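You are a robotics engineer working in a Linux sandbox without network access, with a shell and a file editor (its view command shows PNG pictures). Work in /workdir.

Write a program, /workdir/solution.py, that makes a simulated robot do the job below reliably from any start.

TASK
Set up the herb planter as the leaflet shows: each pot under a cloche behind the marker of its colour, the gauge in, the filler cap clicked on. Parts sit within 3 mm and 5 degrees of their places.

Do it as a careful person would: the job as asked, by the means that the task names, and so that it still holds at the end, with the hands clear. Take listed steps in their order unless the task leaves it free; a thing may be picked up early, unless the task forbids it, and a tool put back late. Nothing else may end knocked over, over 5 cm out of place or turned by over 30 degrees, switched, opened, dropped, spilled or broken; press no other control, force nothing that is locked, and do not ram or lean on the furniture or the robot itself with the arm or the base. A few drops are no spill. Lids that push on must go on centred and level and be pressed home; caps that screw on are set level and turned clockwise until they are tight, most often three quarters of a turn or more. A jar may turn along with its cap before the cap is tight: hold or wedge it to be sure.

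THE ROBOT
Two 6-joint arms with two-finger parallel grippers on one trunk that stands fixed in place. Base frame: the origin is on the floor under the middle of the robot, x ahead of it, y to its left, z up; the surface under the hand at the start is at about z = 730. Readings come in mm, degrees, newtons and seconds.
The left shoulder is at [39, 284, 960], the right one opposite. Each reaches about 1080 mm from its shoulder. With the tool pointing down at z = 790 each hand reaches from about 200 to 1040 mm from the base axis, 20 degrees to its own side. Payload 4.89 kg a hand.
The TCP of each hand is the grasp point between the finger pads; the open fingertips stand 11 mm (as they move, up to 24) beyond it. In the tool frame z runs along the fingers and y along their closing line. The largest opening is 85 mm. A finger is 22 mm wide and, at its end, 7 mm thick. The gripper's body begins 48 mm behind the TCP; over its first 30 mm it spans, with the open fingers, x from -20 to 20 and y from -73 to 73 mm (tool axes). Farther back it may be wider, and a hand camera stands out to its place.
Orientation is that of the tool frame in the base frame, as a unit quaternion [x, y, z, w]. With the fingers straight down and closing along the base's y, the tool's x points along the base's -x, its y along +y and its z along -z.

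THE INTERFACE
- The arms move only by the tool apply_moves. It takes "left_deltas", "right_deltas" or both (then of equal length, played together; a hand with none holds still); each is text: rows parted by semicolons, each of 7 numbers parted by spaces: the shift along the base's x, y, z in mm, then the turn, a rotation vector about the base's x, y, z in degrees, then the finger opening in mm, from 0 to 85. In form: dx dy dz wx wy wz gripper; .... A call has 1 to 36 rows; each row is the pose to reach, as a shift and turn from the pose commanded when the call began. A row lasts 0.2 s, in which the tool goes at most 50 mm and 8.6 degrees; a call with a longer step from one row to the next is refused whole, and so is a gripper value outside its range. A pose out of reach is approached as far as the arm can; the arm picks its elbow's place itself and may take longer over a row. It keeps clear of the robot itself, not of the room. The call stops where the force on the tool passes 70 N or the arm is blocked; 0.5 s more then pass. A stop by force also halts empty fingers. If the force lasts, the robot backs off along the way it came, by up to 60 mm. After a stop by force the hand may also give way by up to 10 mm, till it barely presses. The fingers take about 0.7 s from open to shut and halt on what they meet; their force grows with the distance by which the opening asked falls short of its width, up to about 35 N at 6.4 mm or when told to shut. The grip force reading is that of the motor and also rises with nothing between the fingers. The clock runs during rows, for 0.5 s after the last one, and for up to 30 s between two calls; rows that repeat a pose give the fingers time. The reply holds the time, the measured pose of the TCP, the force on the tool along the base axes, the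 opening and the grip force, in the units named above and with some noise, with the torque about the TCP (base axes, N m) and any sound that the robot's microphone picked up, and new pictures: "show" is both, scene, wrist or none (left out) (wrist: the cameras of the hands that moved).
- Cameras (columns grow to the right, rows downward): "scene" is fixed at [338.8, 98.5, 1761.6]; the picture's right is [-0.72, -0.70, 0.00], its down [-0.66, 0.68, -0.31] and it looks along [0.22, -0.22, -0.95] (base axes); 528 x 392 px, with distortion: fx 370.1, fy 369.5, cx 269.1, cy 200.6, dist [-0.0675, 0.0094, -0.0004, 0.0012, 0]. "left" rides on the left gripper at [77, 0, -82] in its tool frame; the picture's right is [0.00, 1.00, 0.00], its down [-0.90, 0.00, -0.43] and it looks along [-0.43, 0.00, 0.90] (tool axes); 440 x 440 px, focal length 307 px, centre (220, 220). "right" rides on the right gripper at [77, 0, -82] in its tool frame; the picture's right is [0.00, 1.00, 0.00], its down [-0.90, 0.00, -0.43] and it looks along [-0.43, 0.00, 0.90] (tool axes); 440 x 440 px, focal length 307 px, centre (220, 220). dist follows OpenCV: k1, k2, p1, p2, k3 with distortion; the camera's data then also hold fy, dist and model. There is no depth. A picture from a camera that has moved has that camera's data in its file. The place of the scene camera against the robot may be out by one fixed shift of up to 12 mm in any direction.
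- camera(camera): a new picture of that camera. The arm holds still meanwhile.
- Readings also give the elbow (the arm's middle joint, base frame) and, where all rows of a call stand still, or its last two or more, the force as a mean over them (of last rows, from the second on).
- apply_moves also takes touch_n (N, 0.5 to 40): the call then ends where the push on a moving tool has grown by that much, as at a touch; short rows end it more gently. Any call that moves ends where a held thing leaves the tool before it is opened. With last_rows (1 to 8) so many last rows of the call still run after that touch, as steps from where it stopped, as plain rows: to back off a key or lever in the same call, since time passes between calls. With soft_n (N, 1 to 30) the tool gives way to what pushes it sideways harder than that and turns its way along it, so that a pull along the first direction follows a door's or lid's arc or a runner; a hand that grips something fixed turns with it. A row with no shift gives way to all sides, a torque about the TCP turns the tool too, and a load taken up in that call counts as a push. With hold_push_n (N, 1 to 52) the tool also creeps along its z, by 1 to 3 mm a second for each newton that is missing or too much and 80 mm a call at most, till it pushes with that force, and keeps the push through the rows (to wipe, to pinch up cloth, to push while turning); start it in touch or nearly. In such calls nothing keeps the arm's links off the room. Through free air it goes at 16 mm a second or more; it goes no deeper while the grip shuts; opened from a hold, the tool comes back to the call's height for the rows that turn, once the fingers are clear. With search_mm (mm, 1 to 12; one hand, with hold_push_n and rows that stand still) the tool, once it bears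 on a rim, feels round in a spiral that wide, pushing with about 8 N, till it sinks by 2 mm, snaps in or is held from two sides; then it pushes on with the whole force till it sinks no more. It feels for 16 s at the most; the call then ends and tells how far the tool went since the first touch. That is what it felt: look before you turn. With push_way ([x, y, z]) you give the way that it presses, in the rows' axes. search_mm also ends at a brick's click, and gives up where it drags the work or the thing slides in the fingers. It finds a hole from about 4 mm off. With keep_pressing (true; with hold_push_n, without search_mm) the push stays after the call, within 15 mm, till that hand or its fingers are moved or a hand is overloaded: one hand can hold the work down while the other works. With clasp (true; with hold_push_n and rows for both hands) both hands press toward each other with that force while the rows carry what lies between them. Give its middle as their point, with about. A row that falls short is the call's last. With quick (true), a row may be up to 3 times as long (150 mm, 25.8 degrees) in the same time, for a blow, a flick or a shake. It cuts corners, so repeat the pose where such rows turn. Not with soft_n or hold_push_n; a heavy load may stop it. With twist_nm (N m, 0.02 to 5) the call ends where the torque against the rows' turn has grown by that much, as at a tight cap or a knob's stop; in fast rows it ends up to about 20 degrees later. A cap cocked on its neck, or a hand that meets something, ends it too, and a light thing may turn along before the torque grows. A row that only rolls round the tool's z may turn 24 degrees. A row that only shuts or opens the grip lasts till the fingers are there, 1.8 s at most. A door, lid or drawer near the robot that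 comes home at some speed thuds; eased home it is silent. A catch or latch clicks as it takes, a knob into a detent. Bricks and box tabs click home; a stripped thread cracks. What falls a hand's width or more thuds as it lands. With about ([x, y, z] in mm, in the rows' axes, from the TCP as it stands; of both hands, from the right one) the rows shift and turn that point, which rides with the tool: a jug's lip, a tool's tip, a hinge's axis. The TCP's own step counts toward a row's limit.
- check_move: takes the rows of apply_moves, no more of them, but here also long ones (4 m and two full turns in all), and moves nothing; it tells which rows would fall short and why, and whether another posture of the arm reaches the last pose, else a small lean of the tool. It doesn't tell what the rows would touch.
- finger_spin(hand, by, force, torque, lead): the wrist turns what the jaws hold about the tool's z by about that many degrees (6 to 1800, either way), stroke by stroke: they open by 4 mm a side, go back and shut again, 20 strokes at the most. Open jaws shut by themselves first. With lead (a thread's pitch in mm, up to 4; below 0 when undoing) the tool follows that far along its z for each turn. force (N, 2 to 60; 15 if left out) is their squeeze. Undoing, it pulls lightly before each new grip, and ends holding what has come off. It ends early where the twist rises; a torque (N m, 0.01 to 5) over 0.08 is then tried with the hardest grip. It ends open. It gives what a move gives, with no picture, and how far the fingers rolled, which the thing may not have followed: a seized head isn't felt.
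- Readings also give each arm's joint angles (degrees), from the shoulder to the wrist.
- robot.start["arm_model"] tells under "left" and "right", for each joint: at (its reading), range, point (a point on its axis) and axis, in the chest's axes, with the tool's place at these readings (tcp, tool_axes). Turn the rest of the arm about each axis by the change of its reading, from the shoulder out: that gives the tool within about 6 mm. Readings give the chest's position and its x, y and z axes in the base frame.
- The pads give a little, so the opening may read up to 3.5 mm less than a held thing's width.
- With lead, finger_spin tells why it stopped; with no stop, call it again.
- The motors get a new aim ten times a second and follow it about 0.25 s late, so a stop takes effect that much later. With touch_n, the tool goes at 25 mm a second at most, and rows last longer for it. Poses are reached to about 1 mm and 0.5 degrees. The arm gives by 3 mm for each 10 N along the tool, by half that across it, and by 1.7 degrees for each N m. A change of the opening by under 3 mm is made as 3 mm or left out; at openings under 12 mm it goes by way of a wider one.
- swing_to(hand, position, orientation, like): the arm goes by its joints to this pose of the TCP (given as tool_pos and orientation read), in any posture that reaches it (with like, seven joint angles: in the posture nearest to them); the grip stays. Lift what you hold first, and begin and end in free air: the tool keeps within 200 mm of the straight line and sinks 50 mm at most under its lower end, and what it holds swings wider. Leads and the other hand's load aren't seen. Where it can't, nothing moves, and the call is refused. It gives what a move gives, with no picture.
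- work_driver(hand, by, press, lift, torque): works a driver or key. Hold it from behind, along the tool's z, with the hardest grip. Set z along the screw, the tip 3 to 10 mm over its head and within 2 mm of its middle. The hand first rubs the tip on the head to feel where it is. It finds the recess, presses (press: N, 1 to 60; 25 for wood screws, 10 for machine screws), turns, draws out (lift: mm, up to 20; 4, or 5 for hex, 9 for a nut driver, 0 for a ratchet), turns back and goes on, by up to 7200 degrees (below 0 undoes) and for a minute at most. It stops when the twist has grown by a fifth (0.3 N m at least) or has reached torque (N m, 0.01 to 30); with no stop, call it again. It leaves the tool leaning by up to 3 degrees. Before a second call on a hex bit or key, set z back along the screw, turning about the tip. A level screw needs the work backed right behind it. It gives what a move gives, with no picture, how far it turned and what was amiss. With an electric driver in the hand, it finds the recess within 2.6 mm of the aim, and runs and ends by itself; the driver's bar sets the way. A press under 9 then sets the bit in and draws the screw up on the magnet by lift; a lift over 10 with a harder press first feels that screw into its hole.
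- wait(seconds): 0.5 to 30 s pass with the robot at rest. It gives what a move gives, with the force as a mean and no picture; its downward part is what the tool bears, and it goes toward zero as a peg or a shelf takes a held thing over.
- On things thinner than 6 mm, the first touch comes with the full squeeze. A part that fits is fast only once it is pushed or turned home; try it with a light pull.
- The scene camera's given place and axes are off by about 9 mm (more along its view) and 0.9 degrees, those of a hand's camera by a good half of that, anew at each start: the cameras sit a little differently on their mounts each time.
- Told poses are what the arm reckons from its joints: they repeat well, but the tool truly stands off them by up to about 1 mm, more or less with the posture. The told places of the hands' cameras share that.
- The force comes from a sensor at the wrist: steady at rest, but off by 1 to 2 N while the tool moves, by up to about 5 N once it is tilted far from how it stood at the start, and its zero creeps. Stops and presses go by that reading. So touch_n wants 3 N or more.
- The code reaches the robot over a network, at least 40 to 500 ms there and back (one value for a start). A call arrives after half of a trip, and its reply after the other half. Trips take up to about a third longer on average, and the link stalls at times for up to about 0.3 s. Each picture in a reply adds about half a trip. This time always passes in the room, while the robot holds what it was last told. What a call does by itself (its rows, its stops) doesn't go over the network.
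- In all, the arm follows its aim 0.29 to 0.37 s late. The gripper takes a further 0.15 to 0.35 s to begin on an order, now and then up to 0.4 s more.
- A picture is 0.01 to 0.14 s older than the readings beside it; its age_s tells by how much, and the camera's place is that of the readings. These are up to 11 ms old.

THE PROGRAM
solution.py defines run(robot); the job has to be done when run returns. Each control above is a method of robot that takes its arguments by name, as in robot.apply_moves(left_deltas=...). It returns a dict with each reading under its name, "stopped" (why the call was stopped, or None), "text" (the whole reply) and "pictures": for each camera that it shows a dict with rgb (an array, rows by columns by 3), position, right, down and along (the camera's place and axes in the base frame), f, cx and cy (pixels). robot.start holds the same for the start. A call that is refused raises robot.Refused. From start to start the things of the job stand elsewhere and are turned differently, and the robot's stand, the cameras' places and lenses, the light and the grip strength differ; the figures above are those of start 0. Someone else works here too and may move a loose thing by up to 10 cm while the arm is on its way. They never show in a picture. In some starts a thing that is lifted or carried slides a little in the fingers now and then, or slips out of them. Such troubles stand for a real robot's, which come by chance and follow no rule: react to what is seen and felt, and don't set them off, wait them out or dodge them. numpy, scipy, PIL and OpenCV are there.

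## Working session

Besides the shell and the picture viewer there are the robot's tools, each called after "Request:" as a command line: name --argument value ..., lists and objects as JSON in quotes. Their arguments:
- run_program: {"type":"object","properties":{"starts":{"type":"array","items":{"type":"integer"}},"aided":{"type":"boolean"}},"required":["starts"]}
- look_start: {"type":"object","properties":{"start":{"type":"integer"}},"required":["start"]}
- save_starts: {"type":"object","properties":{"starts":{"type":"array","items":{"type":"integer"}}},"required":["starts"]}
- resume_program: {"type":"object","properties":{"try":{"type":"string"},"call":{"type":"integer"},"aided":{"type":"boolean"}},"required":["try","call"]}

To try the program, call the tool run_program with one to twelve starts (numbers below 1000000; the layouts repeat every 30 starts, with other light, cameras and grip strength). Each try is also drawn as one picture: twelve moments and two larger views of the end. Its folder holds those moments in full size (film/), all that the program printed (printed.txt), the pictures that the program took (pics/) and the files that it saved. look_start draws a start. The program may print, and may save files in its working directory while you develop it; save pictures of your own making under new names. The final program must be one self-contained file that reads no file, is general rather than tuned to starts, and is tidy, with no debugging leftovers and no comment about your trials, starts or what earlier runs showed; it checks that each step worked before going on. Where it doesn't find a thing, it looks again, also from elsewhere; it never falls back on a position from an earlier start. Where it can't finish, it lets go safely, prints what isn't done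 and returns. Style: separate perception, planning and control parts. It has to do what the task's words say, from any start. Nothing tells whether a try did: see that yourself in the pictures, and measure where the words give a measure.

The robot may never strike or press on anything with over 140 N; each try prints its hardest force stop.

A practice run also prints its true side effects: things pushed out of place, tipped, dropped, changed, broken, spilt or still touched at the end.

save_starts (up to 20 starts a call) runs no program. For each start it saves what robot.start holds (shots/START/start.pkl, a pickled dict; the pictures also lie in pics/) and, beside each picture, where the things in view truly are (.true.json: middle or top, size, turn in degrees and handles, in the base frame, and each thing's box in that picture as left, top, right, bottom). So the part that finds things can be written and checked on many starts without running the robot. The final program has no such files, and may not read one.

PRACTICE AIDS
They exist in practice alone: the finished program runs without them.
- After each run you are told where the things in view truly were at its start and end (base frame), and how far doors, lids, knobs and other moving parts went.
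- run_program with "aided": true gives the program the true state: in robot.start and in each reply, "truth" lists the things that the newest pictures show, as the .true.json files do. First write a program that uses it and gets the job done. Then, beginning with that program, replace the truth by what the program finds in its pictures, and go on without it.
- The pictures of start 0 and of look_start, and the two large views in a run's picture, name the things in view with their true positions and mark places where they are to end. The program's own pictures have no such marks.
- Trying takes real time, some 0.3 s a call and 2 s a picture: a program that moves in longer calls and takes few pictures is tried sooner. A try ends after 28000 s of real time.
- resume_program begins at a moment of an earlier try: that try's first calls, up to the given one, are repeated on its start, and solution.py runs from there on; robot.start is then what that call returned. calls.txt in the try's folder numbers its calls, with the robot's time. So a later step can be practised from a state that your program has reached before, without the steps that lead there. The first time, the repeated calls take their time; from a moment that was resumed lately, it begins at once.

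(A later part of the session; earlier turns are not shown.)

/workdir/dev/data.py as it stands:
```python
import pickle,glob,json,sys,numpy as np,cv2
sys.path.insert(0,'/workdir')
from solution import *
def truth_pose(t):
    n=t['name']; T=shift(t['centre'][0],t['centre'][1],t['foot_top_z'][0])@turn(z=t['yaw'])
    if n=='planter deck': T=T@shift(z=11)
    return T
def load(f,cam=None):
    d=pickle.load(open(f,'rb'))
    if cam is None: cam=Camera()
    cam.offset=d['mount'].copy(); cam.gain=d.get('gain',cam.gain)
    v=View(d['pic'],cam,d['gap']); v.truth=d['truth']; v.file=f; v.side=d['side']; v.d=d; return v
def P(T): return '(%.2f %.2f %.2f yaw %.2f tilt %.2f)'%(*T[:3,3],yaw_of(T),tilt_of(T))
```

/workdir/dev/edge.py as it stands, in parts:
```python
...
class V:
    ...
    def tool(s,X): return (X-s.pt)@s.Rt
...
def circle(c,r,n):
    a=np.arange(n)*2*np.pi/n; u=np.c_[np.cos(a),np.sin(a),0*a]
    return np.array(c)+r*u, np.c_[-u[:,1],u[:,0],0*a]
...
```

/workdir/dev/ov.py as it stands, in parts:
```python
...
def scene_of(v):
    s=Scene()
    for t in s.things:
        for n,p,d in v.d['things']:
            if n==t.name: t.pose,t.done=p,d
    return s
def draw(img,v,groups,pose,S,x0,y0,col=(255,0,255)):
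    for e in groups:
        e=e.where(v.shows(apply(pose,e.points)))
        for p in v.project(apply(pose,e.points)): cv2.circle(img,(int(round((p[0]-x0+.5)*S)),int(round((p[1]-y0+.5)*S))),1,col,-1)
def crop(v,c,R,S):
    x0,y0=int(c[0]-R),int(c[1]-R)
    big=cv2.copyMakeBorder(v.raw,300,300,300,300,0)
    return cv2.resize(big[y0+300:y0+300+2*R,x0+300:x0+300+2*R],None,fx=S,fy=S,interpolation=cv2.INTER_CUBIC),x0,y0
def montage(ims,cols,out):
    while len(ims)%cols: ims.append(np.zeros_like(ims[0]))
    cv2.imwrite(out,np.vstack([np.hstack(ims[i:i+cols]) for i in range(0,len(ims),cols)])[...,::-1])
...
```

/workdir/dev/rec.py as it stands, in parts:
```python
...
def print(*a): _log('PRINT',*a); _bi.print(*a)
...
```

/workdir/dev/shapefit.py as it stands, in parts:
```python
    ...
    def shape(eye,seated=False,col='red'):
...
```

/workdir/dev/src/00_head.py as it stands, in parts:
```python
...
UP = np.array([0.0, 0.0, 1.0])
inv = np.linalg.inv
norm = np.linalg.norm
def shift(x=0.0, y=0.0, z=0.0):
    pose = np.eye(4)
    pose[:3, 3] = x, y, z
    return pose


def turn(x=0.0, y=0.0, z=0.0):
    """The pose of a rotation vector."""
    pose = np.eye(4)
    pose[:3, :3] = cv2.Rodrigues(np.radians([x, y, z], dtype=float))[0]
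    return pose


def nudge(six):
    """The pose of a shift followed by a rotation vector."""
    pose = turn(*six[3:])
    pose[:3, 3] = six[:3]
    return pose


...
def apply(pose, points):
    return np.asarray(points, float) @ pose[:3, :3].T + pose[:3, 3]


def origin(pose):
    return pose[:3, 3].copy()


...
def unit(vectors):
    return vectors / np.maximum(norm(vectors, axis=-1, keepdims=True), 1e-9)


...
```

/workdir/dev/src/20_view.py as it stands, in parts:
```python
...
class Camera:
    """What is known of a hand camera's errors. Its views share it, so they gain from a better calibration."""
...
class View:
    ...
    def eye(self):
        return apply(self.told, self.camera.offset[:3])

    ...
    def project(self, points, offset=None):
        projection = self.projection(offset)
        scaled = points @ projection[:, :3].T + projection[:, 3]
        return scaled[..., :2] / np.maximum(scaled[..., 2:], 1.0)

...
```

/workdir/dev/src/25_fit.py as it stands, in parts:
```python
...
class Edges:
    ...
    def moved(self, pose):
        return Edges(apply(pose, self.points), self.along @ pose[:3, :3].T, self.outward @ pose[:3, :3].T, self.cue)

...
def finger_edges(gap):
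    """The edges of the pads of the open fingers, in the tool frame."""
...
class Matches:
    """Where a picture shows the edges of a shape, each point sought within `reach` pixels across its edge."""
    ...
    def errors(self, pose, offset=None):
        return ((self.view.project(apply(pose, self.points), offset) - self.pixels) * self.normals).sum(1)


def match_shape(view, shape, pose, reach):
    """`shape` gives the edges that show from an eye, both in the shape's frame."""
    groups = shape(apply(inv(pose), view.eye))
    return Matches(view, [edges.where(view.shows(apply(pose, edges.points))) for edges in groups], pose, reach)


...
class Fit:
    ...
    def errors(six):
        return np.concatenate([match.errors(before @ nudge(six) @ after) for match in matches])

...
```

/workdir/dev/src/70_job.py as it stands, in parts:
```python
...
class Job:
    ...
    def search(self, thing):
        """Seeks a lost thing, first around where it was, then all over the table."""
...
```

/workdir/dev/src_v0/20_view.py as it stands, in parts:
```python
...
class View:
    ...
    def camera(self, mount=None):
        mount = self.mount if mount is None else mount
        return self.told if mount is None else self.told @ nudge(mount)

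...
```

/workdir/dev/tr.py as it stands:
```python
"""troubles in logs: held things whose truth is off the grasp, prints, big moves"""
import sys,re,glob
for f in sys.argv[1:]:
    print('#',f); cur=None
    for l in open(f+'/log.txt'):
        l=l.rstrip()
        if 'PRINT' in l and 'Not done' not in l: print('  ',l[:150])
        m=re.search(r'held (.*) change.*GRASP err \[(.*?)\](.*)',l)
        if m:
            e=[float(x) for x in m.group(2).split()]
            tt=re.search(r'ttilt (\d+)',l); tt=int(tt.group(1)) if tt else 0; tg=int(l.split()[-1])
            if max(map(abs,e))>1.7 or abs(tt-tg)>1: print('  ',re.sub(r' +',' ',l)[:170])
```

```bash
cd /workdir && s(){ echo "## $1"; awk -v a=$2 -v b=$3 '{n=substr($1,2)+0; if(n>=a&&n<=b) print}' runs/014_start$1/log.txt | sed 's/stopped in row/row/; s/the force on the tool changed by as much as was asked.\{0,8\}/TOUCH/' | tr -s ' ' | cut -c1-165; }; s 2 272 283; s 12 283 293; s 13 68 94; s 9 205 215; s 9 322 331; s 10 172 182; s 6 94 102
```

```text
## 2
[275 534s] look v059 left (765.1 185.3 785.4 yaw -2.6 tilt 0.1) gap 2.9
[275 534s] held the yellow marker change [0.2 0.1 0.2] [ 0. 0.8 -0. ] 0.97/37 GRASP err [ 0.1 0.2 -0.5] yaw 0.6 tilt 0
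[278 542s] STOP row 9 (left hand): the held thing left the tool; the commanded pose is now the thud (638.3 53.8 889.6 yaw -37.4 tilt 0.1) [0. 0.1 0.2] gap 0.0
[278 542s] PRINT the yellow marker: it slipped out of the fingers
[283 550s] look v060 left (638.2 53.8 889.8 yaw -92.4 tilt 0.2) gap 85.3
[283 550s] TRUE yellow chives marker [676.0, 76.0, 741.0] yaw -24.0 tilt 90
[283 550s] fit the yellow marker [60] (638.6 53.5 845.3 yaw -37.3 tilt 0.3) 0.00/0 err [-37.5 -22.5 122.8] yaw -13.3 ttilt 90
[283 550s] fit the yellow marker [60] (676.6 82.0 741.0 yaw -89.8 tilt 0.0) 0.31/24 err [ 0.6 6. 18.5] yaw -65.8 ttilt 90
[283 550s] PRINT the yellow marker: the yellow marker is not where it was
[283 550s] ===== the blue marker
## 12
[288 484s] look v059 left (624.8 110.6 785.5 yaw 1.3 tilt 0.3) gap 2.9
[288 484s] held the blue marker change [ 0.9 -0.2 -0.6] [0. 0.2 0. ] 1.00/25 GRASP err [ 0.4 -0.5 -0.5] yaw 0.3 tilt 0
[289 486s] STOP row 8 (left hand): the held thing left the tool; the commanded pose is now the (624.9 110.7 817.1 yaw 1.3 tilt 0.3) [ 0.3 -0.6 0.5] gap 0.0
[289 486s] PRINT the blue marker: it slipped out of the fingers
## 13
[75 145s] look v020 left (844.5 -34.7 775.3 yaw 0.7 tilt 5.8) gap 12.0
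[75 145s] held the deck change [ 2.1 0.1 -0.5] [ 0.1 -0.2 -0.3] 0.99/108 GRASP err [ 0.2 0.4 -4.1] yaw -0.0 tilt 1
[79 154s] look v021 left (621.4 -18.7 876.9 yaw -90.2 tilt 6.6) gap 12.0
[79 154s] TRUE planter deck [664.0, -22.0, 855.0] yaw -90.0 tilt 1
[79 154s] held the deck change [ 0.2 -0. -0.4] [ 0. -0.2 -0.1] 0.91/98 GRASP err [-0.1 -1.7 -4.7] yaw -0.2 ttilt 1 tilt 0
[79 154s] fit the trough [21] (548.8 -20.2 730.0 yaw -90.4 tilt 0.0) 0.00/0 err [-4.2 1.8 -0. ] yaw -0.4
[79 154s] fit the trough [21] (548.2 -50.4 730.0 yaw 80.7 tilt 0.0) 0.07/3 err [ -4.8 -28.4 -0. ] yaw -9.3
[79 154s] fit the trough [21] (552.9 -13.7 730.0 yaw 80.3 tilt 0.0) 0.13/6 err [-0.1 8.3 -0. ] yaw -9.7
[79 154s] fit the trough [21] (558.7 8.6 730.0 yaw 78.1 tilt 0.0) 0.15/7 err [ 5.7 30.6 -0. ] yaw -11.9
[79 154s] fit the trough [21] (557.1 28.5 730.0 yaw -90.0 tilt 0.0) 0.85/29 err [ 4.1 50.5 -0. ] yaw 0.0
[79 154s] fit the trough [21] (573.6 43.8 730.0 yaw 70.3 tilt 0.0) 0.07/4 err [20.6 65.8 0. ] yaw -19.7
[85 165s] STOP row 7 (left hand): TOUCH (514.0 30.5 824.1 yaw -89.7 tilt 6.3) [ 0.3 -0.9 0.1] gap 12.0
[89 170s] STOP row 6 (left hand): TOUCH (515.2 30.4 824.5 yaw -89.6 tilt 6.7) [ 0. -0.9 -0.3] gap 12.0
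[94 177s] STOP row 7 (left hand): TOUCH (514.7 30.3 824.0 yaw -89.7 tilt 6.3) [ 0.5 -0.6 0.2] gap 12.0
[94 177s] PRINT the deck: it does not go into its seat
## 9
[213 429s] look v046 right (745.1 -395.9 805.1 yaw 0.0 tilt 0.3) gap 0.0
[213 429s] TRUE blue parsley pot [654.0, -433.0, 768.0] yaw -87.0 tilt 0
[213 429s] held the blue pot change [ 0. -0. 0.] [-0. 0. 0.] 0.00/0 GRASP err [91.2 37.2 0. ] tilt 0
[215 435s] PRINT the blue pot: the fingers shut to 0 mm
## 9
[327 636s] look v067 left (628.3 221.8 784.9 yaw -0.1 tilt 0.4) gap 2.9
[327 636s] held the blue marker change [ 0.1 -0.1 0.6] [-0.1 -0.6 -0. ] 1.00/26 GRASP err [ 0.1 -0.2 -0.5] yaw -0.1 tilt 0
[331 646s] look v068 left (409.6 -81.1 888.4 yaw -90.3 tilt 0.5) gap 2.9
[331 646s] TRUE blue parsley marker [409.0, -81.0, 851.0] yaw -90.0 tilt 0
[331 646s] held the blue marker change [-2. -0.3 -1.3] [ 0.1 -0.2 0. ] 0.79/23 GRASP err [ 0.1 0.1 12.1] yaw -0.3 tilt 0
[331 646s] fit the deck [68] (450.8 -21.4 792.0 yaw -90.5 tilt 0.0) 0.89/167 err [-0.2 -0.4 0.5] yaw -0.5
## 10
[173 297s] look v039 right (599.9 -345.3 859.6 yaw 14.9 tilt 0.1) gap 80.4
[173 297s] fit the yellow pot [38, 39] (600.2 -345.3 740.0 yaw 15.0 tilt 0.0) 0.99/359 err [ 0.2 -0.3 0. ]
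[177 304s] STOP row 15 (right hand): TOUCH601.2 -345.8 808.3 yaw 14.9 tilt 0.2) [0.7 0. 1.2] gap 80.4
[178 306s] PRINT the yellow pot: a finger met something on the way down
[180 308s] look v040 right (601.0 -345.6 930.3 yaw 14.9 tilt 0.1) gap 85.3
[180 308s] TRUE yellow chives pot [584.0, -319.0, 768.0] yaw -89.0 tilt 0
[180 308s] fit the yellow pot [40] (597.7 -341.9 740.0 yaw 15.0 tilt 0.0) 0.07/12 err [ 13.7 -22.9 -0. ]
[180 308s] fit the yellow pot [40] (584.1 -318.9 740.0 yaw 0.0 tilt 0.0) 0.99/170 err [0.1 0.1 0. ]
[180 308s] fit the blue pot [40] (708.4 -335.2 740.0 yaw -0.0 tilt 0.0) 1.00/217 err [ 0.4 -0.2 -0. ]
[180 308s] fit cloche 1 [40] (599.8 -455.1 740.0 yaw -0.0 tilt 0.0) 1.00/49 err [-0.2 -0.1 -0. ]
[180 308s] fit cloche 2 [40] (694.6 -455.1 740.0 yaw 0.0 tilt 0.0) 1.00/50 err [-0.4 -0.1 -0. ]
## 6
[94 177s] look v024 right (542.8 -21.0 942.0 yaw 124.3 tilt 0.1) gap 85.1
[96 181s] look v025 right (542.3 -21.4 942.3 yaw 39.4 tilt 0.1) gap 85.1
[96 181s] fit the deck [25] (540.5 -21.4 792.0 yaw -89.3 tilt 0.0) 0.96/236 err [-1.5 -0.4 0.5] yaw -0.3
[96 181s] fit the deck [23, 24, 25] (541.1 -21.0 792.0 yaw -89.4 tilt 0.0) 0.82/584 err [-0.9 0. 0.5] yaw -0.4
[98 187s] look v026 right (1058.2 -328.2 930.2 yaw 0.4 tilt 28.2) gap 85.1
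[98 187s] fit the filler cap [26] (1067.8 -328.6 740.0 yaw 0.0 tilt 0.0) 0.26/21 err [ 1.108e+02 -5.476e+02 5.000e-01]
[98 187s] fit the filler cap [26] (1055.7 -327.7 740.0 yaw -0.0 tilt 0.0) 0.33/27 err [ 9.870e+01 -5.467e+02 5.000e-01]
[98 187s] PRINT the filler cap: the filler cap is not where it was
[100 190s] look v027 right (917.6 -390.7 999.4 yaw -0.0 tilt 0.2) gap 85.1
[102 192s] look v028 right (917.9 -286.6 1000.2 yaw -0.0 tilt 0.4) gap 85.1
[102 192s] fit the filler cap [28] (1061.0 -319.2 740.0 yaw -0.0 tilt 0.0) 0.30/25 err [ 1.040e+02 -5.382e+02 5.000e-01]
[102 192s] fit the filler cap [27] (1061.0 -320.4 740.0 yaw 0.0 tilt 0.0) 0.46/38 err [ 1.040e+02 -5.394e+02 5.000e-01]
```

```bash
cd /workdir && cat > dev/s.sh <<'E'
#!/bin/bash
# s.sh rundir from to
awk -v a=$2 -v b=$3 '{n=substr($1,2)+0; if(n>=a&&n<=b) print}' $1/log.txt | sed 's/stopped in row/row/; s/the force on the tool changed by as much as was asked[^(]*/TOUCH /' | tr -s ' ' | cut -c1-${4:-165}
E
chmod +x dev/s.sh; cat > dev/moved.py <<'E'
import sys,glob,pickle,numpy as np
for r in sys.argv[1:]:
    first={}; out=[]
    for f in sorted(glob.glob(r+'/v*.pkl')):
        d=pickle.load(open(f,'rb'))
        for t in d['truth'] or []:
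            c=np.array(t['centre']); k=t['name']; L=first.setdefault(k,[])
            if any(np.linalg.norm(c-o)<5 for o in L): continue
            if len(L)>=(3 if k=='cloche' else 1) and abs(c[2]-L[0][2])<12 and not (k.endswith('trough') and abs(abs(t['yaw'])-90)<2 and c[0]<600) and not (k.endswith('pot') and abs(c[2]-778)<1) and not (k.endswith('gauge') and abs(c[2]-788)<1):
                out.append('%s %s %s->%s t%d'%(f[-8:-4],k,min(L,key=lambda o:np.linalg.norm(o-c))[:2],c,t['tilt']))
            L.append(c)
    print(r,out)
E
python dev/moved.py runs/014_start*; dev/s.sh runs/014_start13 44 68 | grep -v TRUE; grep "fit the .* marker" runs/014_start12/log.txt | head -12 | tr -s ' '| cut -c1-150
```

```text
runs/014_start10 ['v040 yellow chives pot [ 600. -345.]->[ 584. -319.  768.] t0']
runs/014_start11 []
runs/014_start12 []
runs/014_start13 []
runs/014_start14 []
runs/014_start2 []
runs/014_start3 []
runs/014_start4 []
runs/014_start5 ['v033 red basil pot [ 786. -402.]->[ 761. -450.  768.] t0']
runs/014_start6 []
runs/014_start8 []
runs/014_start9 ['v046 blue parsley pot [ 745. -395.]->[ 654. -433.  768.] t0']
[44 87s] STOP row 11 (right hand): TOUCH (603.1 -18.9 792.9 yaw -90.0 tilt 0.3) [ 1.6 0.3 -8.3] gap 6.0
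[44 87s] release at [-0.1 1.1 2.6] tilt 0.3 F [ 1.6 0.3 -8.3]
[47 92s] ===== the deck
[52 107s] look v013 left (850.7 6.2 898.3 yaw -112.6 tilt 0.3) gap 85.2
[55 114s] look v014 left (850.8 6.4 898.0 yaw 57.2 tilt 0.4) gap 85.2
[57 118s] look v015 left (850.3 6.7 898.5 yaw -27.3 tilt 0.3) gap 85.2
[57 118s] fit the deck [15] (848.3 5.2 745.6 yaw 0.9 tilt 0.2) 1.00/226 err [ 2.3 -1.8 -4.9] yaw -0.1
[57 118s] fit the deck [13, 14, 15] (845.3 7.3 745.7 yaw 0.9 tilt 0.5) 0.94/617 err [-0.7 0.3 -4.8] yaw -0.1
[60 124s] look v016 left (549.9 -89.7 930.3 yaw -0.3 tilt 0.2) gap 85.2
[62 126s] look v017 left (549.9 50.4 930.0 yaw 0.1 tilt 0.3) gap 85.2
[62 126s] fit the trough [16, 17] (548.8 -20.2 730.0 yaw -90.4 tilt 0.0) 0.81/147 err [-4.2 1.8 -0. ] yaw -0.4
[64 129s] look v018 left (844.1 -35.7 929.6 yaw 0.7 tilt 6.8) gap 85.2
[64 129s] fit the deck [18] (845.5 7.5 746.2 yaw 0.9 tilt 0.9) 0.99/234 err [-0.5 0.5 -4.3] yaw -0.1
[64 129s] fit the filler cap [18] (956.7 133.9 730.0 yaw -0.0 tilt 0.0) 1.00/83 err [ 3.7 2.9 -9.5]
[66 132s] look v019 left (843.9 -33.8 829.5 yaw 1.2 tilt 6.4) gap 36.0
[66 132s] fit the deck [18, 19] (846.2 7.4 746.4 yaw 1.0 tilt 1.1) 0.94/379 err [ 0.2 0.4 -4.1] yaw -0.0
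[20 34s] fit the red marker [6] (838.0 -835.3 741.0 yaw 0.3 tilt 0.0) 0.54/42 err [ 1.680e+02 -9.473e+02 5.000e-01] yaw -0.7
[20 34s] fit the red marker [7] (830.0 -832.0 741.0 yaw 0.0 tilt 0.0) 0.00/0 err [ 1.60e+02 -9.44e+02 5.00e-01] yaw -1.0
[20 34s] fit the red marker [6] (1088.8 -747.4 741.0 yaw 5.2 tilt 0.0) 0.58/45 err [ 4.188e+02 -8.594e+02 5.000e-01] yaw 4.2
[20 34s] fit the red marker [7] (1090.0 -750.0 741.0 yaw 0.0 tilt 0.0) 0.00/0 err [ 4.20e+02 -8.62e+02 5.00e-01] yaw -1.0
[20 34s] fit the red marker [6] (866.1 -835.2 741.0 yaw -0.7 tilt 0.0) 0.42/33 err [ 1.961e+02 -9.472e+02 5.000e-01] yaw -1.7
[20 34s] fit the red marker [7] (862.0 -832.0 741.0 yaw 0.0 tilt 0.0) 0.00/0 err [ 1.92e+02 -9.44e+02 5.00e-01] yaw -1.0
[20 34s] fit the red marker [5] (544.8 -835.4 741.0 yaw -1.4 tilt 0.0) 0.60/47 err [-1.252e+02 -9.474e+02 5.000e-01] yaw -2.4
[20 34s] fit the red marker [6] (544.0 -836.0 741.0 yaw -10.0 tilt 0.0) 0.00/0 err [-1.26e+02 -9.48e+02 5.00e-01] yaw -11.0
[20 34s] fit the red marker [6] (749.4 -835.2 741.0 yaw 0.7 tilt 0.0) 0.38/30 err [ 7.940e+01 -9.472e+02 5.000e-01] yaw -0.3
[20 34s] fit the red marker [5] (744.0 -832.0 741.0 yaw 0.0 tilt 0.0) 0.00/0 err [ 7.40e+01 -9.44e+02 5.00e-01] yaw -1.0
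[20 34s] fit the yellow marker [2] (715.5 112.7 741.0 yaw 0.7 tilt 0.0) 0.97/76 err [ 0.5 -0.3 0.5] yaw -0.3
[20 34s] fit the yellow marker [3] (714.5 112.4 741.0 yaw 2.1 tilt 0.0) 1.00/78 err [-0.5 -0.6 0.5] yaw 1.1
```

```bash
cd /workdir
python - <<'E'
import sys; sys.path.insert(0,'/workdir/dev')
from ov import *
ims=[]
def c(run,n,ctr,R=70):
    v=load('/workdir/runs/%s/v%03d.pkl'%(run,n)); 
    if len(ctr)==3: ctr=v.project(np.array(ctr,float))
    img=crop(v,ctr,R,1)[0]; ims.append(cv2.resize(img,(400,400),interpolation=cv2.INTER_CUBIC)); return v
c('014_start9',67,(220,215),100); c('014_start9',68,(220,215),100)
c('014_start2',60,(676,76,741),40)
v=c('014_start9',65,(650,222,765),50)
c('014_start9',2,(680,222,765),50)
v=load('/workdir/runs/014_start13/v015.pkl'); print(v.camera.offset, load('/workdir/runs/014_start13/v016.pkl').camera.offset)
img,x0,y0=crop(v,(60,340),100,2); draw(img,v,[],np.eye(4),2,x0,y0)
for e in finger_edges(v.gap):
    for p in v.project(apply(v.tool,e.points)): cv2.circle(img,(int((p[0]-x0+.5)*2),int((p[1]-y0+.5)*2)),1,(255,0,255),-1)
ims.append(img)
montage(ims,3,'/tmp/o.png')
E
```

```text
[  1.94831998  -3.71482924 -11.97030647   0.02587738  -0.119019
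   0.07994612] [  1.78524403  -1.46353409 -13.11192347   1.2448603   -0.02217169
   0.11654255]
```

View /tmp/o.png

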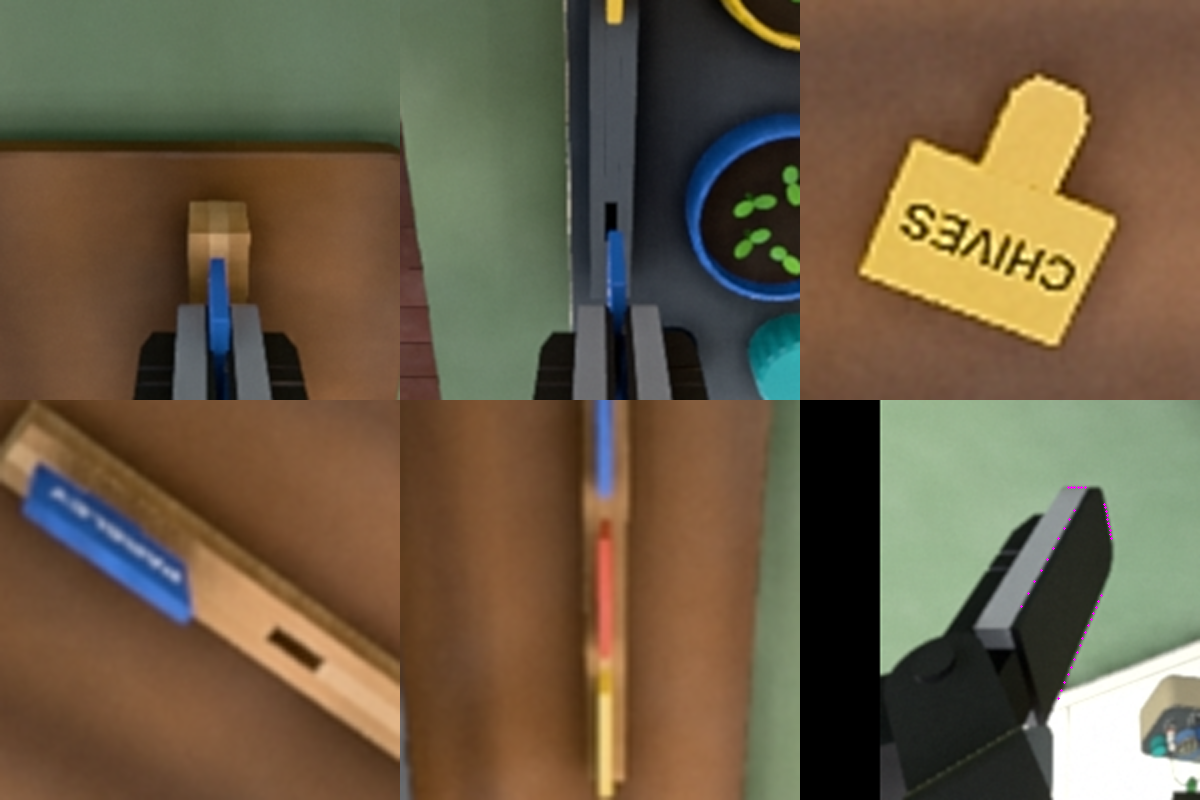

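```bash
cd /workdir && cat > dev/lens.py <<'E'
import sys; sys.path.insert(0,'/workdir/dev')
from ov import *
for r in sys.argv[1:]:
  for side in ('left','right'):
    vs=[]; cam=Camera()
    L=[l for l in open(r+'/log.txt') if 'fit the deck [' in l and l.split('[')[2].count(',')==2]
    for l in L:
        ns=eval('['+l.split('[')[2].split(']')[0]+']'); v=[load(r+'/v%03d.pkl'%n,cam) for n in ns]
        if v[0].side==side: vs=v
    if not vs: continue
    p=vs[0].d['pic']; t=[t for t in vs[-1].truth if t['name']=='planter deck'][0]
    pose=truth_pose(t); pose[2,3]=751 if pose[2,3]<770 else 792
    s=scene_of(vs[-1]); s.deck.pose=pose; shape=s.shape(s.deck,pose); K0=vs[0].lens.copy()
    x=np.r_[cam.offset,np.zeros(6),0,0,0]; off0=cam.offset.copy()
    def setx(x):
        cam.offset=x[:6]
        for v in vs: v.lens=K0*[[1+x[12]/100,1,1],[1,1+x[12]/100,1],[1,1,1]]+[[0,0,x[13]],[0,0,x[14]],[0,0,0]]
    lee=np.array([10,10,10,1,1,1,10,10,.2,.1,.1,3,5,.01,.01])
    for reach in (8,8,5,3,2,1.5):
        setx(x); F=[Matches(v,finger_edges(v.gap),v.tool,reach) for v in vs]; O=[match_shape(v,shape,pose@nudge(x[6:12]),reach) for v in vs]
        def err(x):
            setx(x); return np.concatenate([.4*m.errors(m.view.tool) for m in F]+[m.errors(pose@nudge(x[6:12])) for m in O]+[.3*x/lee])
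        x=least_squares(err,x,loss='cauchy',f_scale=.25*reach).x
    setx(x)
    print(r[-8:],side,'f',p['f'],p['cx'],[k for k in p if k not in ('rgb','position','right','down','along','f','cx','cy','age_s')],'was',off0[:3].round(1),'now',x[:6].round(1),'df%% %.2f'%x[12],'deck',x[6:9].round(1),'rms %.2f %.2f'%(np.median(abs(np.concatenate([m.errors(m.view.tool) for m in F]))),np.median(abs(np.concatenate([m.errors(pose@nudge(x[6:12])) for m in O])))))
E
python dev/lens.py runs/014_start*
```

```text
_start10 left f 307.3 220.0 [] was [-2.3  0.5  3.8] now [-3.3  3.3 -5.6 -0.3 -0.1 -0.7] df% 0.08 deck [ 0.  -0.2 -0.3] rms 0.13 0.13
_start10 right f 307.3 220.0 [] was [-2.3  0.5  3.8] now [-2.2  0.1  4.6  0.4  0.1 -0.1] df% -0.37 deck [ 0.6 -0.1  0.2] rms 0.09 0.15
_start11 left f 307.3 220.0 [] was [ 7.8  2.7 -3.3] now [ 6.3  3.8  0.8 -0.4 -0.1 -0.2] df% -0.16 deck [ 0.  -0.3  0.2] rms 0.10 0.13
_start11 right f 307.3 220.0 [] was [ 7.8  2.7 -3.3] now [ 7.9  2.7 -2.7  0.3  0.5  0.6] df% -0.26 deck [-0.8  0.9 -0. ] rms 0.17 0.20
_start12 left f 307.3 220.0 [] was [ 1.9  1.7 -9.4] now [ 2.3  1.3 -8.5 -0.2  0.   0.4] df% -0.58 deck [0.5 0.1 0.4] rms 0.07 0.18
_start12 right f 307.3 220.0 [] was [ 1.9  1.7 -9.4] now [  1.8   3.2 -12.7   0.1  -0.6   0.1] df% -0.22 deck [ 0.2 -1.8 -0.7] rms 0.15 0.15
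_start13 left f 307.3 220.0 [] was [  1.9  -3.7 -12. ] now [ 1.6 -2.1 -9.8  0.9  0.   0.1] df% -2.37 deck [-0.7  0.4 -3. ] rms 0.36 0.20
_start14 left f 307.3 220.0 [] was [-1.3  1.6 -4.6] now [-1.4  1.4 -3.8  0.2  0.4  0.1] df% -0.65 deck [-0.1  0.3  1.5] rms 0.07 0.16
_start14 right f 307.3 220.0 [] was [-1.3  1.6 -4.6] now [-1.3  3.6  3.8  0.2  0.2 -0. ] df% 0.50 deck [ 1.  -0.8  0.6] rms 0.19 0.13
4_start2 left f 307.3 220.0 [] was [ 1.5  6.  -4. ] now [-1.5 -2.2 -6.6  0.3  0.4  0.5] df% -0.21 deck [-0.2  0.7  0.1] rms 0.11 0.14
4_start2 right f 307.3 220.0 [] was [ 1.5  6.  -4. ] now [ 1.1  5.2 -3.1 -0.2 -0.2 -0.3] df% -0.14 deck [ 0.1 -0.5  0.1] rms 0.12 0.17
4_start3 left f 307.3 220.0 [] was [ 2.8 -4.1 -6.7] now [-31.2 -18.4 -22.8  -2.8   8.4 -15. ] df% 21.67 deck [ -0.3  -0.8 -24.7] rms 0.75 0.37
4_start3 right f 307.3 220.0 [] was [ 2.8 -4.1 -6.7] now [ 2.9 -3.8 -5.9  0.1  0.3 -0.4] df% -0.66 deck [ 1.2 -0.1 -0.5] rms 0.09 0.16
4_start4 left f 307.3 220.0 [] was [6.1 2.  0.4] now [-0.  -0.2 -4.2 -0.3  0.1 -0.5] df% -0.15 deck [ 0.8 -0.5  0.3] rms 0.08 0.10
4_start4 right f 307.3 220.0 [] was [6.1 2.  0.4] now [ 6.2  2.   1.   0.1 -0.  -0.2] df% -0.34 deck [-0.4  0.8  0.2] rms 0.08 0.20
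4_start5 left f 307.3 220.0 [] was [ 3.8  2.3 -4.3] now [-2.  -0.6  6.5 -0.4  0.1  0.3] df% 0.06 deck [ 0.6  0.6 -0.4] rms 0.11 0.13
4_start5 right f 307.3 220.0 [] was [ 3.8  2.3 -4.3] now [ 4.6  2.  -3.  -0.   0.3  0.4] df% -0.82 deck [-0.5  1.1  0.4] rms 0.31 0.29
4_start6 left f 307.3 220.0 [] was [3.4 6.  0.4] now [17.7  2.5 -4.4  0.7 -4.7 10.6] df% -1.68 deck [-0.  -1.5  0.1] rms 1.42 0.20
4_start6 right f 307.3 220.0 [] was [3.4 6.  0.4] now [ 3.9  6.1 -0.3  0.3 -0.1  0.3] df% 0.93 deck [ 0.  -0.7 -2.4] rms 0.19 0.25
4_start8 left f 307.3 220.0 [] was [0.7 2.2 6. ] now [ 1.7  4.4 12.2  0.   0.5  0.1] df% -0.24 deck [ 0.2 -0.9  0.4] rms 0.10 0.13
4_start8 right f 307.3 220.0 [] was [0.7 2.2 6. ] now [0.5 2.1 6.6 0.1 0.5 0.4] df% -0.41 deck [0.1 0.7 0.1] rms 0.07 0.16
4_start9 left f 307.3 220.0 [] was [6.5 2.  5. ] now [-27.1   9.2 -22.1  -0.6   7.5 -12.8] df% 7.71 deck [ 1.3 -1.  11. ] rms 0.73 0.26
4_start9 right f 307.3 220.0 [] was [6.5 2.  5. ] now [ 6.7  1.9  5.4 -0.  -0.6 -0.4] df% -0.27 deck [0.2 0.5 0.1] rms 0.10 0.20
```

```bash
cd /workdir && python - <<'E'
import sys; sys.path.insert(0,'/workdir/dev')
from ov import *
r='runs/014_start13'; cam=Camera()
vs=[load(r+'/v%03d.pkl'%n,cam) for n in (18,13,14,15)]
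pose=shift(846,7,751)@turn(z=1); s=scene_of(vs[-1]); s.deck.pose=pose; shape=s.shape(s.deck,pose)
x=np.r_[cam.offset,np.zeros(6)]; x[2]=-17
lee=np.array([10,10,10,1,1,1,10,10,.01,.01,.01,3])
for reach in (14,8,8,5,3,2,1.5):
    cam.offset=x[:6]; O=[match_shape(v,shape,pose@nudge(x[6:12]),reach) for v in vs]
    err=lambda x: np.concatenate([m.errors(pose@nudge(x[6:12]),x[:6]) for m in O]+[.3*x/lee])
    x=least_squares(err,x,loss='cauchy',f_scale=.25*reach).x
cam.offset=x[:6]; print(x.round(2),[np.median(abs(m.errors(pose@nudge(x[6:])))).round(2) for m in O])
ims=[]
v=vs[-1]
for ctr in ((70,330),(370,330)):
    img,x0,y0=crop(v,ctr,75,4)
    for e in finger_edges(v.gap):
        for p in v.project(apply(v.tool,e.points)): cv2.circle(img,(int((p[0]-x0+.5)*4),int((p[1]-y0+.5)*4)),1,(255,0,255),-1)
        for p in v.project(apply(v.tool,e.points),np.array([1.95,-3.71,-11.97,0.03,-.12,.08])): cv2.circle(img,(int((p[0]-x0+.5)*4),int((p[1]-y0+.5)*4)),1,(0,255,255),-1)
    ims.append(img)
montage(ims,2,'/tmp/o.png')
E
```

```text
[  1.81  -2.93 -18.33   0.42   0.03  -0.17  -0.82   0.4   -0.     0.
   0.08   0.22] [np.float64(0.16), np.float64(0.24), np.float64(0.18), np.float64(0.15)]
```

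View /tmp/o.png

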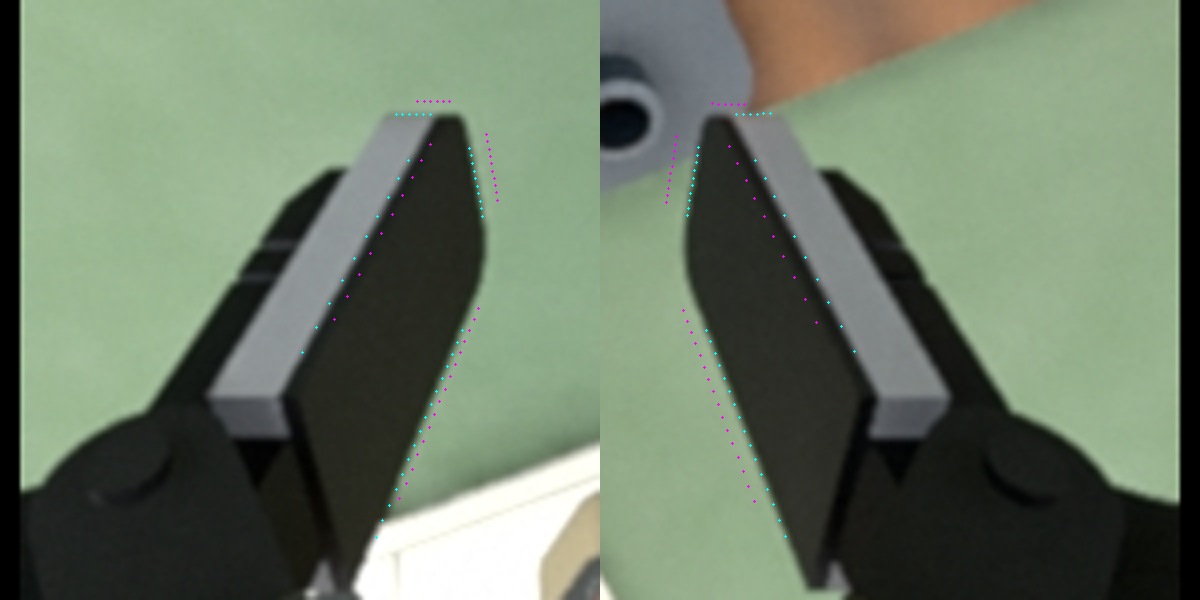

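```bash
cd /workdir && cat > /tmp/l2.py <<'E'
import sys; sys.path.insert(0,'/workdir/dev')
from ov import *
r='runs/014_start13'; cam=Camera()
vs=[load(r+'/v%03d.pkl'%n,cam) for n in (18,13,14,15)]
pose=shift(845.2,7.4,751)@turn(z=1.2); s=scene_of(vs[-1]); s.deck.pose=pose; shape=s.shape(s.deck,pose)
cam.offset=np.array([1.95,-3.71,-11.97,0.03,-.12,.08]); F=[Matches(v,finger_edges(v.gap),v.tool,1.5) for v in vs]
cam.offset=np.array([1.81,-2.93,-18.33,0.42,0.03,-0.17]); O=[match_shape(v,shape,pose,2) for v in vs]
def e(m,T,x):
    p=m.view.project(apply(T,m.points),x[:6])-219.5; r2=(p**2).sum(1)[:,None]/307.3**2
    p=p*(1+x[12]/100)*(1+x[13]/100*r2)+219.5
    return ((p-m.pixels)*m.normals).sum(1)
for name,lf,lk,lz in (('f',10,.001,.01),('k',.001,30,.01),('z',.001,.001,10),('all',10,30,10)):
    lee=np.array([20,20,20,1,1,1,10,10,lz,.1,.1,3,lf,lk])
    err=lambda x: np.concatenate([.5*e(m,m.view.tool,x) for m in F]+[e(m,pose@nudge(x[6:12]),x) for m in O]+[.3*x/lee])
    R=least_squares(err,np.r_[cam.offset,np.zeros(8)],loss='soft_l1',f_scale=.4); x=R.x
    print(name,round(R.cost,1),x.round(2),[np.median(abs(e(m,m.view.tool,x))).round(2) for m in F],[np.median(abs(e(m,pose@nudge(x[6:12]),x))).round(2) for m in O])
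E
python /tmp/l2.py; cat runs/014_start13/pics/*left.json | head -c 600; ls runs/014_start13/pics | head -5; python - <<'E'
import pickle
for n in (1,3,13,18):
    d=pickle.load(open('/workdir/runs/014_start13/v%03d.pkl'%n,'rb')); print([(t['name'],t['foot_top_z']) for t in d['truth'] if 'deck' in t['name']])
E
dev/s.sh runs/014_start13 20 26 | grep -v "marker\|gauge\|cloche\|pot" | head -20
```

```text
f 78.8 [ 1.32 -2.37 -8.79  0.73  0.13 -0.05  0.01  0.06 -1.24  0.18  0.04 -0.07
 -3.43 -0.  ] [np.float64(0.52), np.float64(0.46), np.float64(0.46), np.float64(0.41)] [np.float64(0.34), np.float64(0.27), np.float64(0.23), np.float64(0.22)]
k 127.7 [  1.34  -1.46 -13.49   1.16   0.09  -0.1    0.15  -0.12  -4.31  -0.07
   0.53  -0.08  -0.    -0.31] [np.float64(0.67), np.float64(0.62), np.float64(0.65), np.float64(0.53)] [np.float64(0.24), np.float64(0.32), np.float64(0.21), np.float64(0.34)]
z 69.9 [  1.36  -1.44 -13.12   1.24   0.08  -0.1    0.13  -0.12  -5.23  -0.05
   0.49  -0.08  -0.     0.  ] [np.float64(0.41), np.float64(0.34), np.float64(0.39), np.float64(0.3)] [np.float64(0.27), np.float64(0.3), np.float64(0.18), np.float64(0.35)]
all 50.8 [ 1.36 -2.2  -9.74  0.88  0.1  -0.08  0.06 -0.02 -2.72  0.1   0.2  -0.07
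 -2.34 -0.52] [np.float64(0.41), np.float64(0.37), np.float64(0.4), np.float64(0.32)] [np.float64(0.28), np.float64(0.18), np.float64(0.15), np.float64(0.27)]
{"position": [458.9, 171.1, 1129.6], "right": [-0.0001, 1.0, 0.0004], "down": [0.9032, -0.0001, 0.4292], "along": [0.4292, 0.0004, -0.9032], "f": 307.3, "cx": 220.0, "cy": 220.0, "age_s": 0.043}{"position": [275.2, 230.0, 1146.9], "right": [-0.0005, 1.0, 0.0004], "down": [0.9032, 0.0002, 0.4293], "along": [0.4293, 0.0006, -0.9032], "f": 307.3, "cx": 220.0, "cy": 220.0, "age_s": 0.022}{"position": [560.8, 230.4, 1129.8], "right": [-0.0009, 1.0, -0.0016], "down": [0.7915, 0.0018, 0.6111], "along": [0.6111, -0.0008, -0.7915], "f": 307.3, "cx": 220.0, "cy": 220.0, "age_s": 0.04}{"position": [540.2000_left.json
000_left.png
000_right.json
000_right.png
000_scene.json
[('planter deck', [740.0, 767.0])]
[('planter deck', [740.0, 767.0]), ('planter deck board', [730.0, 770.0])]
[('planter deck', [740.0, 767.0]), ('planter deck board', [730.0, 770.0])]
[('planter deck', [740.0, 767.0]), ('planter deck board', [730.0, 770.0])]
[21 36s] look v008 right (349.4 -310.2 1069.6 yaw 0.1 tilt 0.4) gap 85.2
[21 36s] fit the trough [7] (755.2 -251.9 730.0 yaw 69.7 tilt 0.0) 1.00/117 err [-2.8 -0.9 -0. ] yaw 0.7
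[21 36s] fit the trough [3] (758.1 -249.8 730.0 yaw 69.0 tilt 0.0) 1.00/75 err [0.1 1.2 0. ] yaw -0.0
[21 36s] fit the trough [7] (744.6 -280.4 730.0 yaw 69.7 tilt 0.0) 0.52/62 err [-13.4 -29.4 0. ] yaw 0.7
[21 36s] fit the trough [8] (754.3 -252.8 730.0 yaw 69.9 tilt 0.0) 1.00/62 err [-3.7 -1.8 0. ] yaw 0.9
[21 36s] fit the trough [7] (762.8 -231.3 730.0 yaw 69.8 tilt 0.0) 0.70/71 err [ 4.8 19.7 -0. ] yaw 0.8
[21 36s] fit the trough [3] (774.3 -207.5 730.0 yaw 69.0 tilt 0.0) 0.60/53 err [16.3 43.5 0. ] yaw -0.0
[21 36s] fit the trough [7] (730.2 -247.0 730.0 yaw 82.8 tilt 0.0) 0.30/36 err [-27.8 4. 0. ] yaw 13.8
[21 36s] fit the trough [8] (754.2 -252.6 730.0 yaw 70.2 tilt 0.0) 1.00/63 err [-3.8 -1.6 0. ] yaw 1.2
[21 36s] fit the trough [7] (739.8 -293.4 730.0 yaw 69.7 tilt 0.0) 0.59/70 err [-18.2 -42.4 0. ] yaw 0.7
[21 36s] fit the trough [8] (733.3 -310.4 730.0 yaw 69.9 tilt 0.0) 0.60/50 err [-24.7 -59.4 0. ] yaw 0.9
[21 36s] fit the deck [3] (850.6 6.3 748.2 yaw 0.9 tilt 0.2) 0.99/248 err [ 4.6 -0.7 -2.3] yaw -0.1
[21 36s] fit the deck [2] (849.0 6.7 748.4 yaw 0.8 tilt 0.2) 0.98/179 err [ 3. -0.3 -2.1] yaw -0.2
[21 36s] fit the deck [3] (774.3 5.0 748.3 yaw 1.0 tilt 0.2) 0.57/144 err [-71.7 -2. -2.2] yaw -0.0
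[21 36s] fit the deck [2] (772.7 5.9 748.5 yaw 0.8 tilt 0.2) 0.59/102 err [-73.3 -1.1 -2. ] yaw -0.2
[21 36s] fit the filler cap [2] (955.5 130.9 740.0 yaw -0.0 tilt 0.0) 0.76/63 err [ 2.5 -0.1 0.5]
[21 36s] fit the filler cap [3] (957.0 129.2 740.0 yaw 0.0 tilt 0.0) 1.00/83 err [ 4. -1.8 0.5]
[24 47s] look v009 right (959.5 -351.7 989.3 yaw -0.1 tilt 14.7) gap 85.2
[24 47s] ===== the trough
[26 51s] look v010 right (755.1 -252.1 930.8 yaw 69.6 tilt 0.1) gap 85.2
```

```bash
cd /workdir && python - <<'E'
import sys,re; sys.path.insert(0,'/workdir/dev')
from ov import *
for r in sorted(glob.glob('runs/014_start*')):
    out=[]
    for l in open(r+'/log.txt'):
        m=re.search(r'look v(\d+) (\w+) \((\S+) (\S+) (\S+) ',l)
        if m and int(m.group(1)) in (1,5,13,18):
            v=load(r+'/v%s.pkl'%m.group(1)); out.append((m.group(2)[0],(origin(v.tool)-np.array(m.groups()[2:],float)).round(1).tolist()))
    print(r[-8:],out)
E
```

```text
_start10 [('l', [0.1, 0.1, -0.1]), ('r', [0.1, -0.1, 0.1]), ('l', [0.3, -0.4, -0.1]), ('l', [0.4, -0.1, -0.2])]
_start11 [('l', [0.0, -0.2, -0.1]), ('r', [0.2, -0.2, 0.3]), ('l', [-0.2, -0.5, 0.5]), ('l', [0.0, -0.3, 0.2])]
_start12 [('l', [0.6, -0.3, 0.3]), ('r', [0.5, -0.0, -1.0]), ('r', [0.5, -0.9, -1.1]), ('r', [0.6, -0.1, -1.2])]
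_start13 [('l', [2.5, -0.3, -4.7]), ('r', [0.1, 0.0, -0.1]), ('l', [-0.7, -2.3, -4.7]), ('l', [2.7, -0.1, -4.0])]
_start14 [('l', [0.2, -0.3, -0.2]), ('r', [0.2, 0.0, 0.1]), ('r', [0.1, -0.2, -0.1]), ('r', [0.1, 0.2, 0.0])]
4_start2 [('l', [-0.3, -0.0, -0.0]), ('r', [0.2, 0.3, 0.1]), ('r', [0.1, -0.0, 0.2]), ('l', [0.1, -0.1, -0.2])]
4_start3 [('l', [0.2, -0.4, -0.0]), ('r', [0.2, -0.2, -0.0]), ('l', [0.4, -0.3, 0.1]), ('l', [-0.2, -0.3, -0.0])]
4_start4 [('l', [0.3, 0.3, 0.1]), ('r', [0.2, 0.1, 0.2]), ('l', [0.2, -0.0, 0.1]), ('l', [0.2, 0.3, -0.1])]
4_start5 [('l', [0.1, 0.0, 0.1]), ('r', [0.3, 0.1, 0.4]), ('l', [-0.0, -0.1, 0.2]), ('l', [-0.3, 0.1, 0.1])]
4_start6 [('l', [-0.1, 0.1, -0.1]), ('r', [-1.2, 0.1, -0.8]), ('l', [-0.3, -0.3, -0.3]), ('l', [0.1, 0.0, -0.3])]
4_start8 [('l', [0.1, -0.2, -0.1]), ('r', [0.3, 0.1, -0.1]), ('l', [-0.2, -0.2, -0.1]), ('l', [-0.3, -0.0, 0.0])]
4_start9 [('l', [0.3, -0.3, -0.0]), ('r', [0.2, -0.1, -0.0]), ('l', [0.1, -0.2, -0.2]), ('l', [0.1, -0.4, -0.1])]
```

```bash
cd /workdir
python - <<'E'
import sys; sys.path.insert(0,'/workdir/dev')
from ov import *
ims=[]
def c(run,n,ctr,R):
    v=load('/workdir/runs/%s/v%03d.pkl'%(run,n)); img=crop(v,v.project(np.array(ctr,float)),R,1)[0]; ims.append(cv2.resize(img,(400,400),interpolation=cv2.INTER_CUBIC)); print(n,v.eye.round())
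for n in (1,2,3,4): pass
c('014_start14',2,(673,122,765),45); c('014_start14',3,(673,122,765),45)
L=[l for l in open('runs/014_start14/log.txt') if 'fit the red marker [' in l and '[0]' not in l]
c('014_start14',int(L[-3].split('[')[2].split(']')[0].split(',')[0]),(673,122,765),90)
montage(ims,3,'/tmp/o.png')
E
cat > dev/gaugefit.py <<'E'
import sys,re; sys.path.insert(0,'/workdir/dev')
from ov import *
# profile of held gauge along the picture's middle column, as height on the gauge's near side
for r in ('014_start14','014_start2','014_start4','014_start10'):
    ns=[int(re.search(r'look v(\d+)',p).group(1)) for p,l in zip(*(lambda L:(L,L[1:]))([x for x in open('runs/%s/log.txt'%r) if 'TRUE' not in x])) if 'held the gauge' in l]
    v=load('runs/%s/v%03d.pkl'%(r,ns[1])); T=v.tool@inv(v.d['hold'][1]); eye=apply(inv(T),v.eye); d=unit(eye*[1,1,0])
    def edges(rad,zs,sign=1):
        px=v.project(apply(T,sign*rad*d+np.outer(zs,UP))).astype(np.float32)
        g=cv2.remap(v.raw.astype(np.float32).mean(2),px[None,:,0],px[None,:,1],cv2.INTER_CUBIC)[0]; s=np.gradient(gaussian_filter1d(g,2))/0.1
        return [(round(zs[i],1),int(s[i])) for i in range(1,len(s)-1) if abs(s[i])>=abs(s[i-1]) and abs(s[i])>abs(s[i+1]) and abs(s[i])>9]
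    def width(z):
        ys=np.arange(-12,12,.1); e=np.cross(d,UP); px=v.project(apply(T,np.outer(ys,e)+z*UP)).astype(np.float32)
        g=cv2.remap(v.raw.astype(np.float32).mean(2),px[None,:,0],px[None,:,1],cv2.INTER_CUBIC)[0]; s=np.gradient(gaussian_filter1d(g,2)); return ys[s[:120].argmin()].round(1),ys[120+s[120:].argmax()].round(1)
    print(r,'near r7.25',edges(7.25,np.arange(50,92,.1)),'\n   far top',edges(7.25,np.arange(80,94,.1),-1),'tip r4.5',edges(4.5,np.arange(-8,10,.1)),'stem',[width(z) for z in (3,6,12,30)])
E
python dev/gaugefit.py | sed 's/np.float64//g; s/((/(/g'
```

```text
2 [ 557.  228. 1138.]
3 [ 536.  -41. 1139.]
50 [630. 183. 976.]
014_start14 near r7.25 [(57.9), -23), (59.5), 158), (62.0), 17), (63.4), -126), (65.1), 139), (66.3), -28), (71.0), 31), (72.0), -164), (73.3), 170), (74.2), -33), (79.0), 34), (80.0), -179), (81.5), 181), (82.5), -38), (84.6), 17), (90.0), -109)] 
   far top [(86.0), 46)] tip r4.5 [(-7.6), -12), (1.1), -10)] stem [(-5.1), (9.5)), (-5.1), (7.6)), (-3.7), (5.5)), (-4.9), (4.8))]
014_start2 near r7.25 [(57.9), -17), (59.5), 190), (60.7), -55), (62.0), 56), (63.0), -209), (64.9), 146), (66.2), -44), (70.9), 63), (71.8), -234), (73.1), 223), (74.0), -65), (78.2), 30), (79.4), -148), (81.4), 249), (82.2), -75), (84.2), 13), (85.0), -12), (86.0), 13), (87.4), 15), (88.6), 49), (89.3), -180), (90.0), 24), (91.6), 9)] 
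   far top [(82.9), -13), (83.6), 13), (85.7), -40), (87.1), -13)] tip r4.5 [(-1.1), 15), (0.7), -46), (2.5), 10)] stem [(-4.8), (5.1)), (-4.8), (5.7)), (-4.7), (10.2)), (-4.6), (5.1))]
014_start4 near r7.25 [(58.7), 135), (60.1), -16), (61.4), 17), (62.6), -134), (64.3), 131), (65.6), -22), (68.3), -9), (70.2), 30), (71.1), -151), (72.5), 151), (73.4), -28), (78.1), 27), (79.1), -158), (80.6), 158), (81.6), -32), (83.6), 13), (87.9), 14), (89.0), -93)] 
   far top [(85.2), 18)] tip r4.5 [(0.5), -16)] stem [(-5.3), (7.5)), (-5.2), (5.9)), (-5.4), (4.8)), (-5.0), (4.6))]
014_start10 near r7.25 [(55.8), -11), (57.2), -20), (58.8), 157), (60.2), -19), (61.5), 10), (62.6), -118), (64.3), 111), (65.9), -14), (70.0), 18), (71.0), -118), (72.4), 130), (73.8), -13), (78.2), 22), (79.3), -154), (80.8), 153), (81.8), -23), (83.6), 9), (88.3), 12), (89.2), -135), (90.3), 11)] 
   far top [(84.9), 51)] tip r4.5 [(-7.1), -16)] stem [(-5.0), (9.7)), (-4.9), (3.4)), (-4.7), (5.0)), (-4.8), (4.9))]
```

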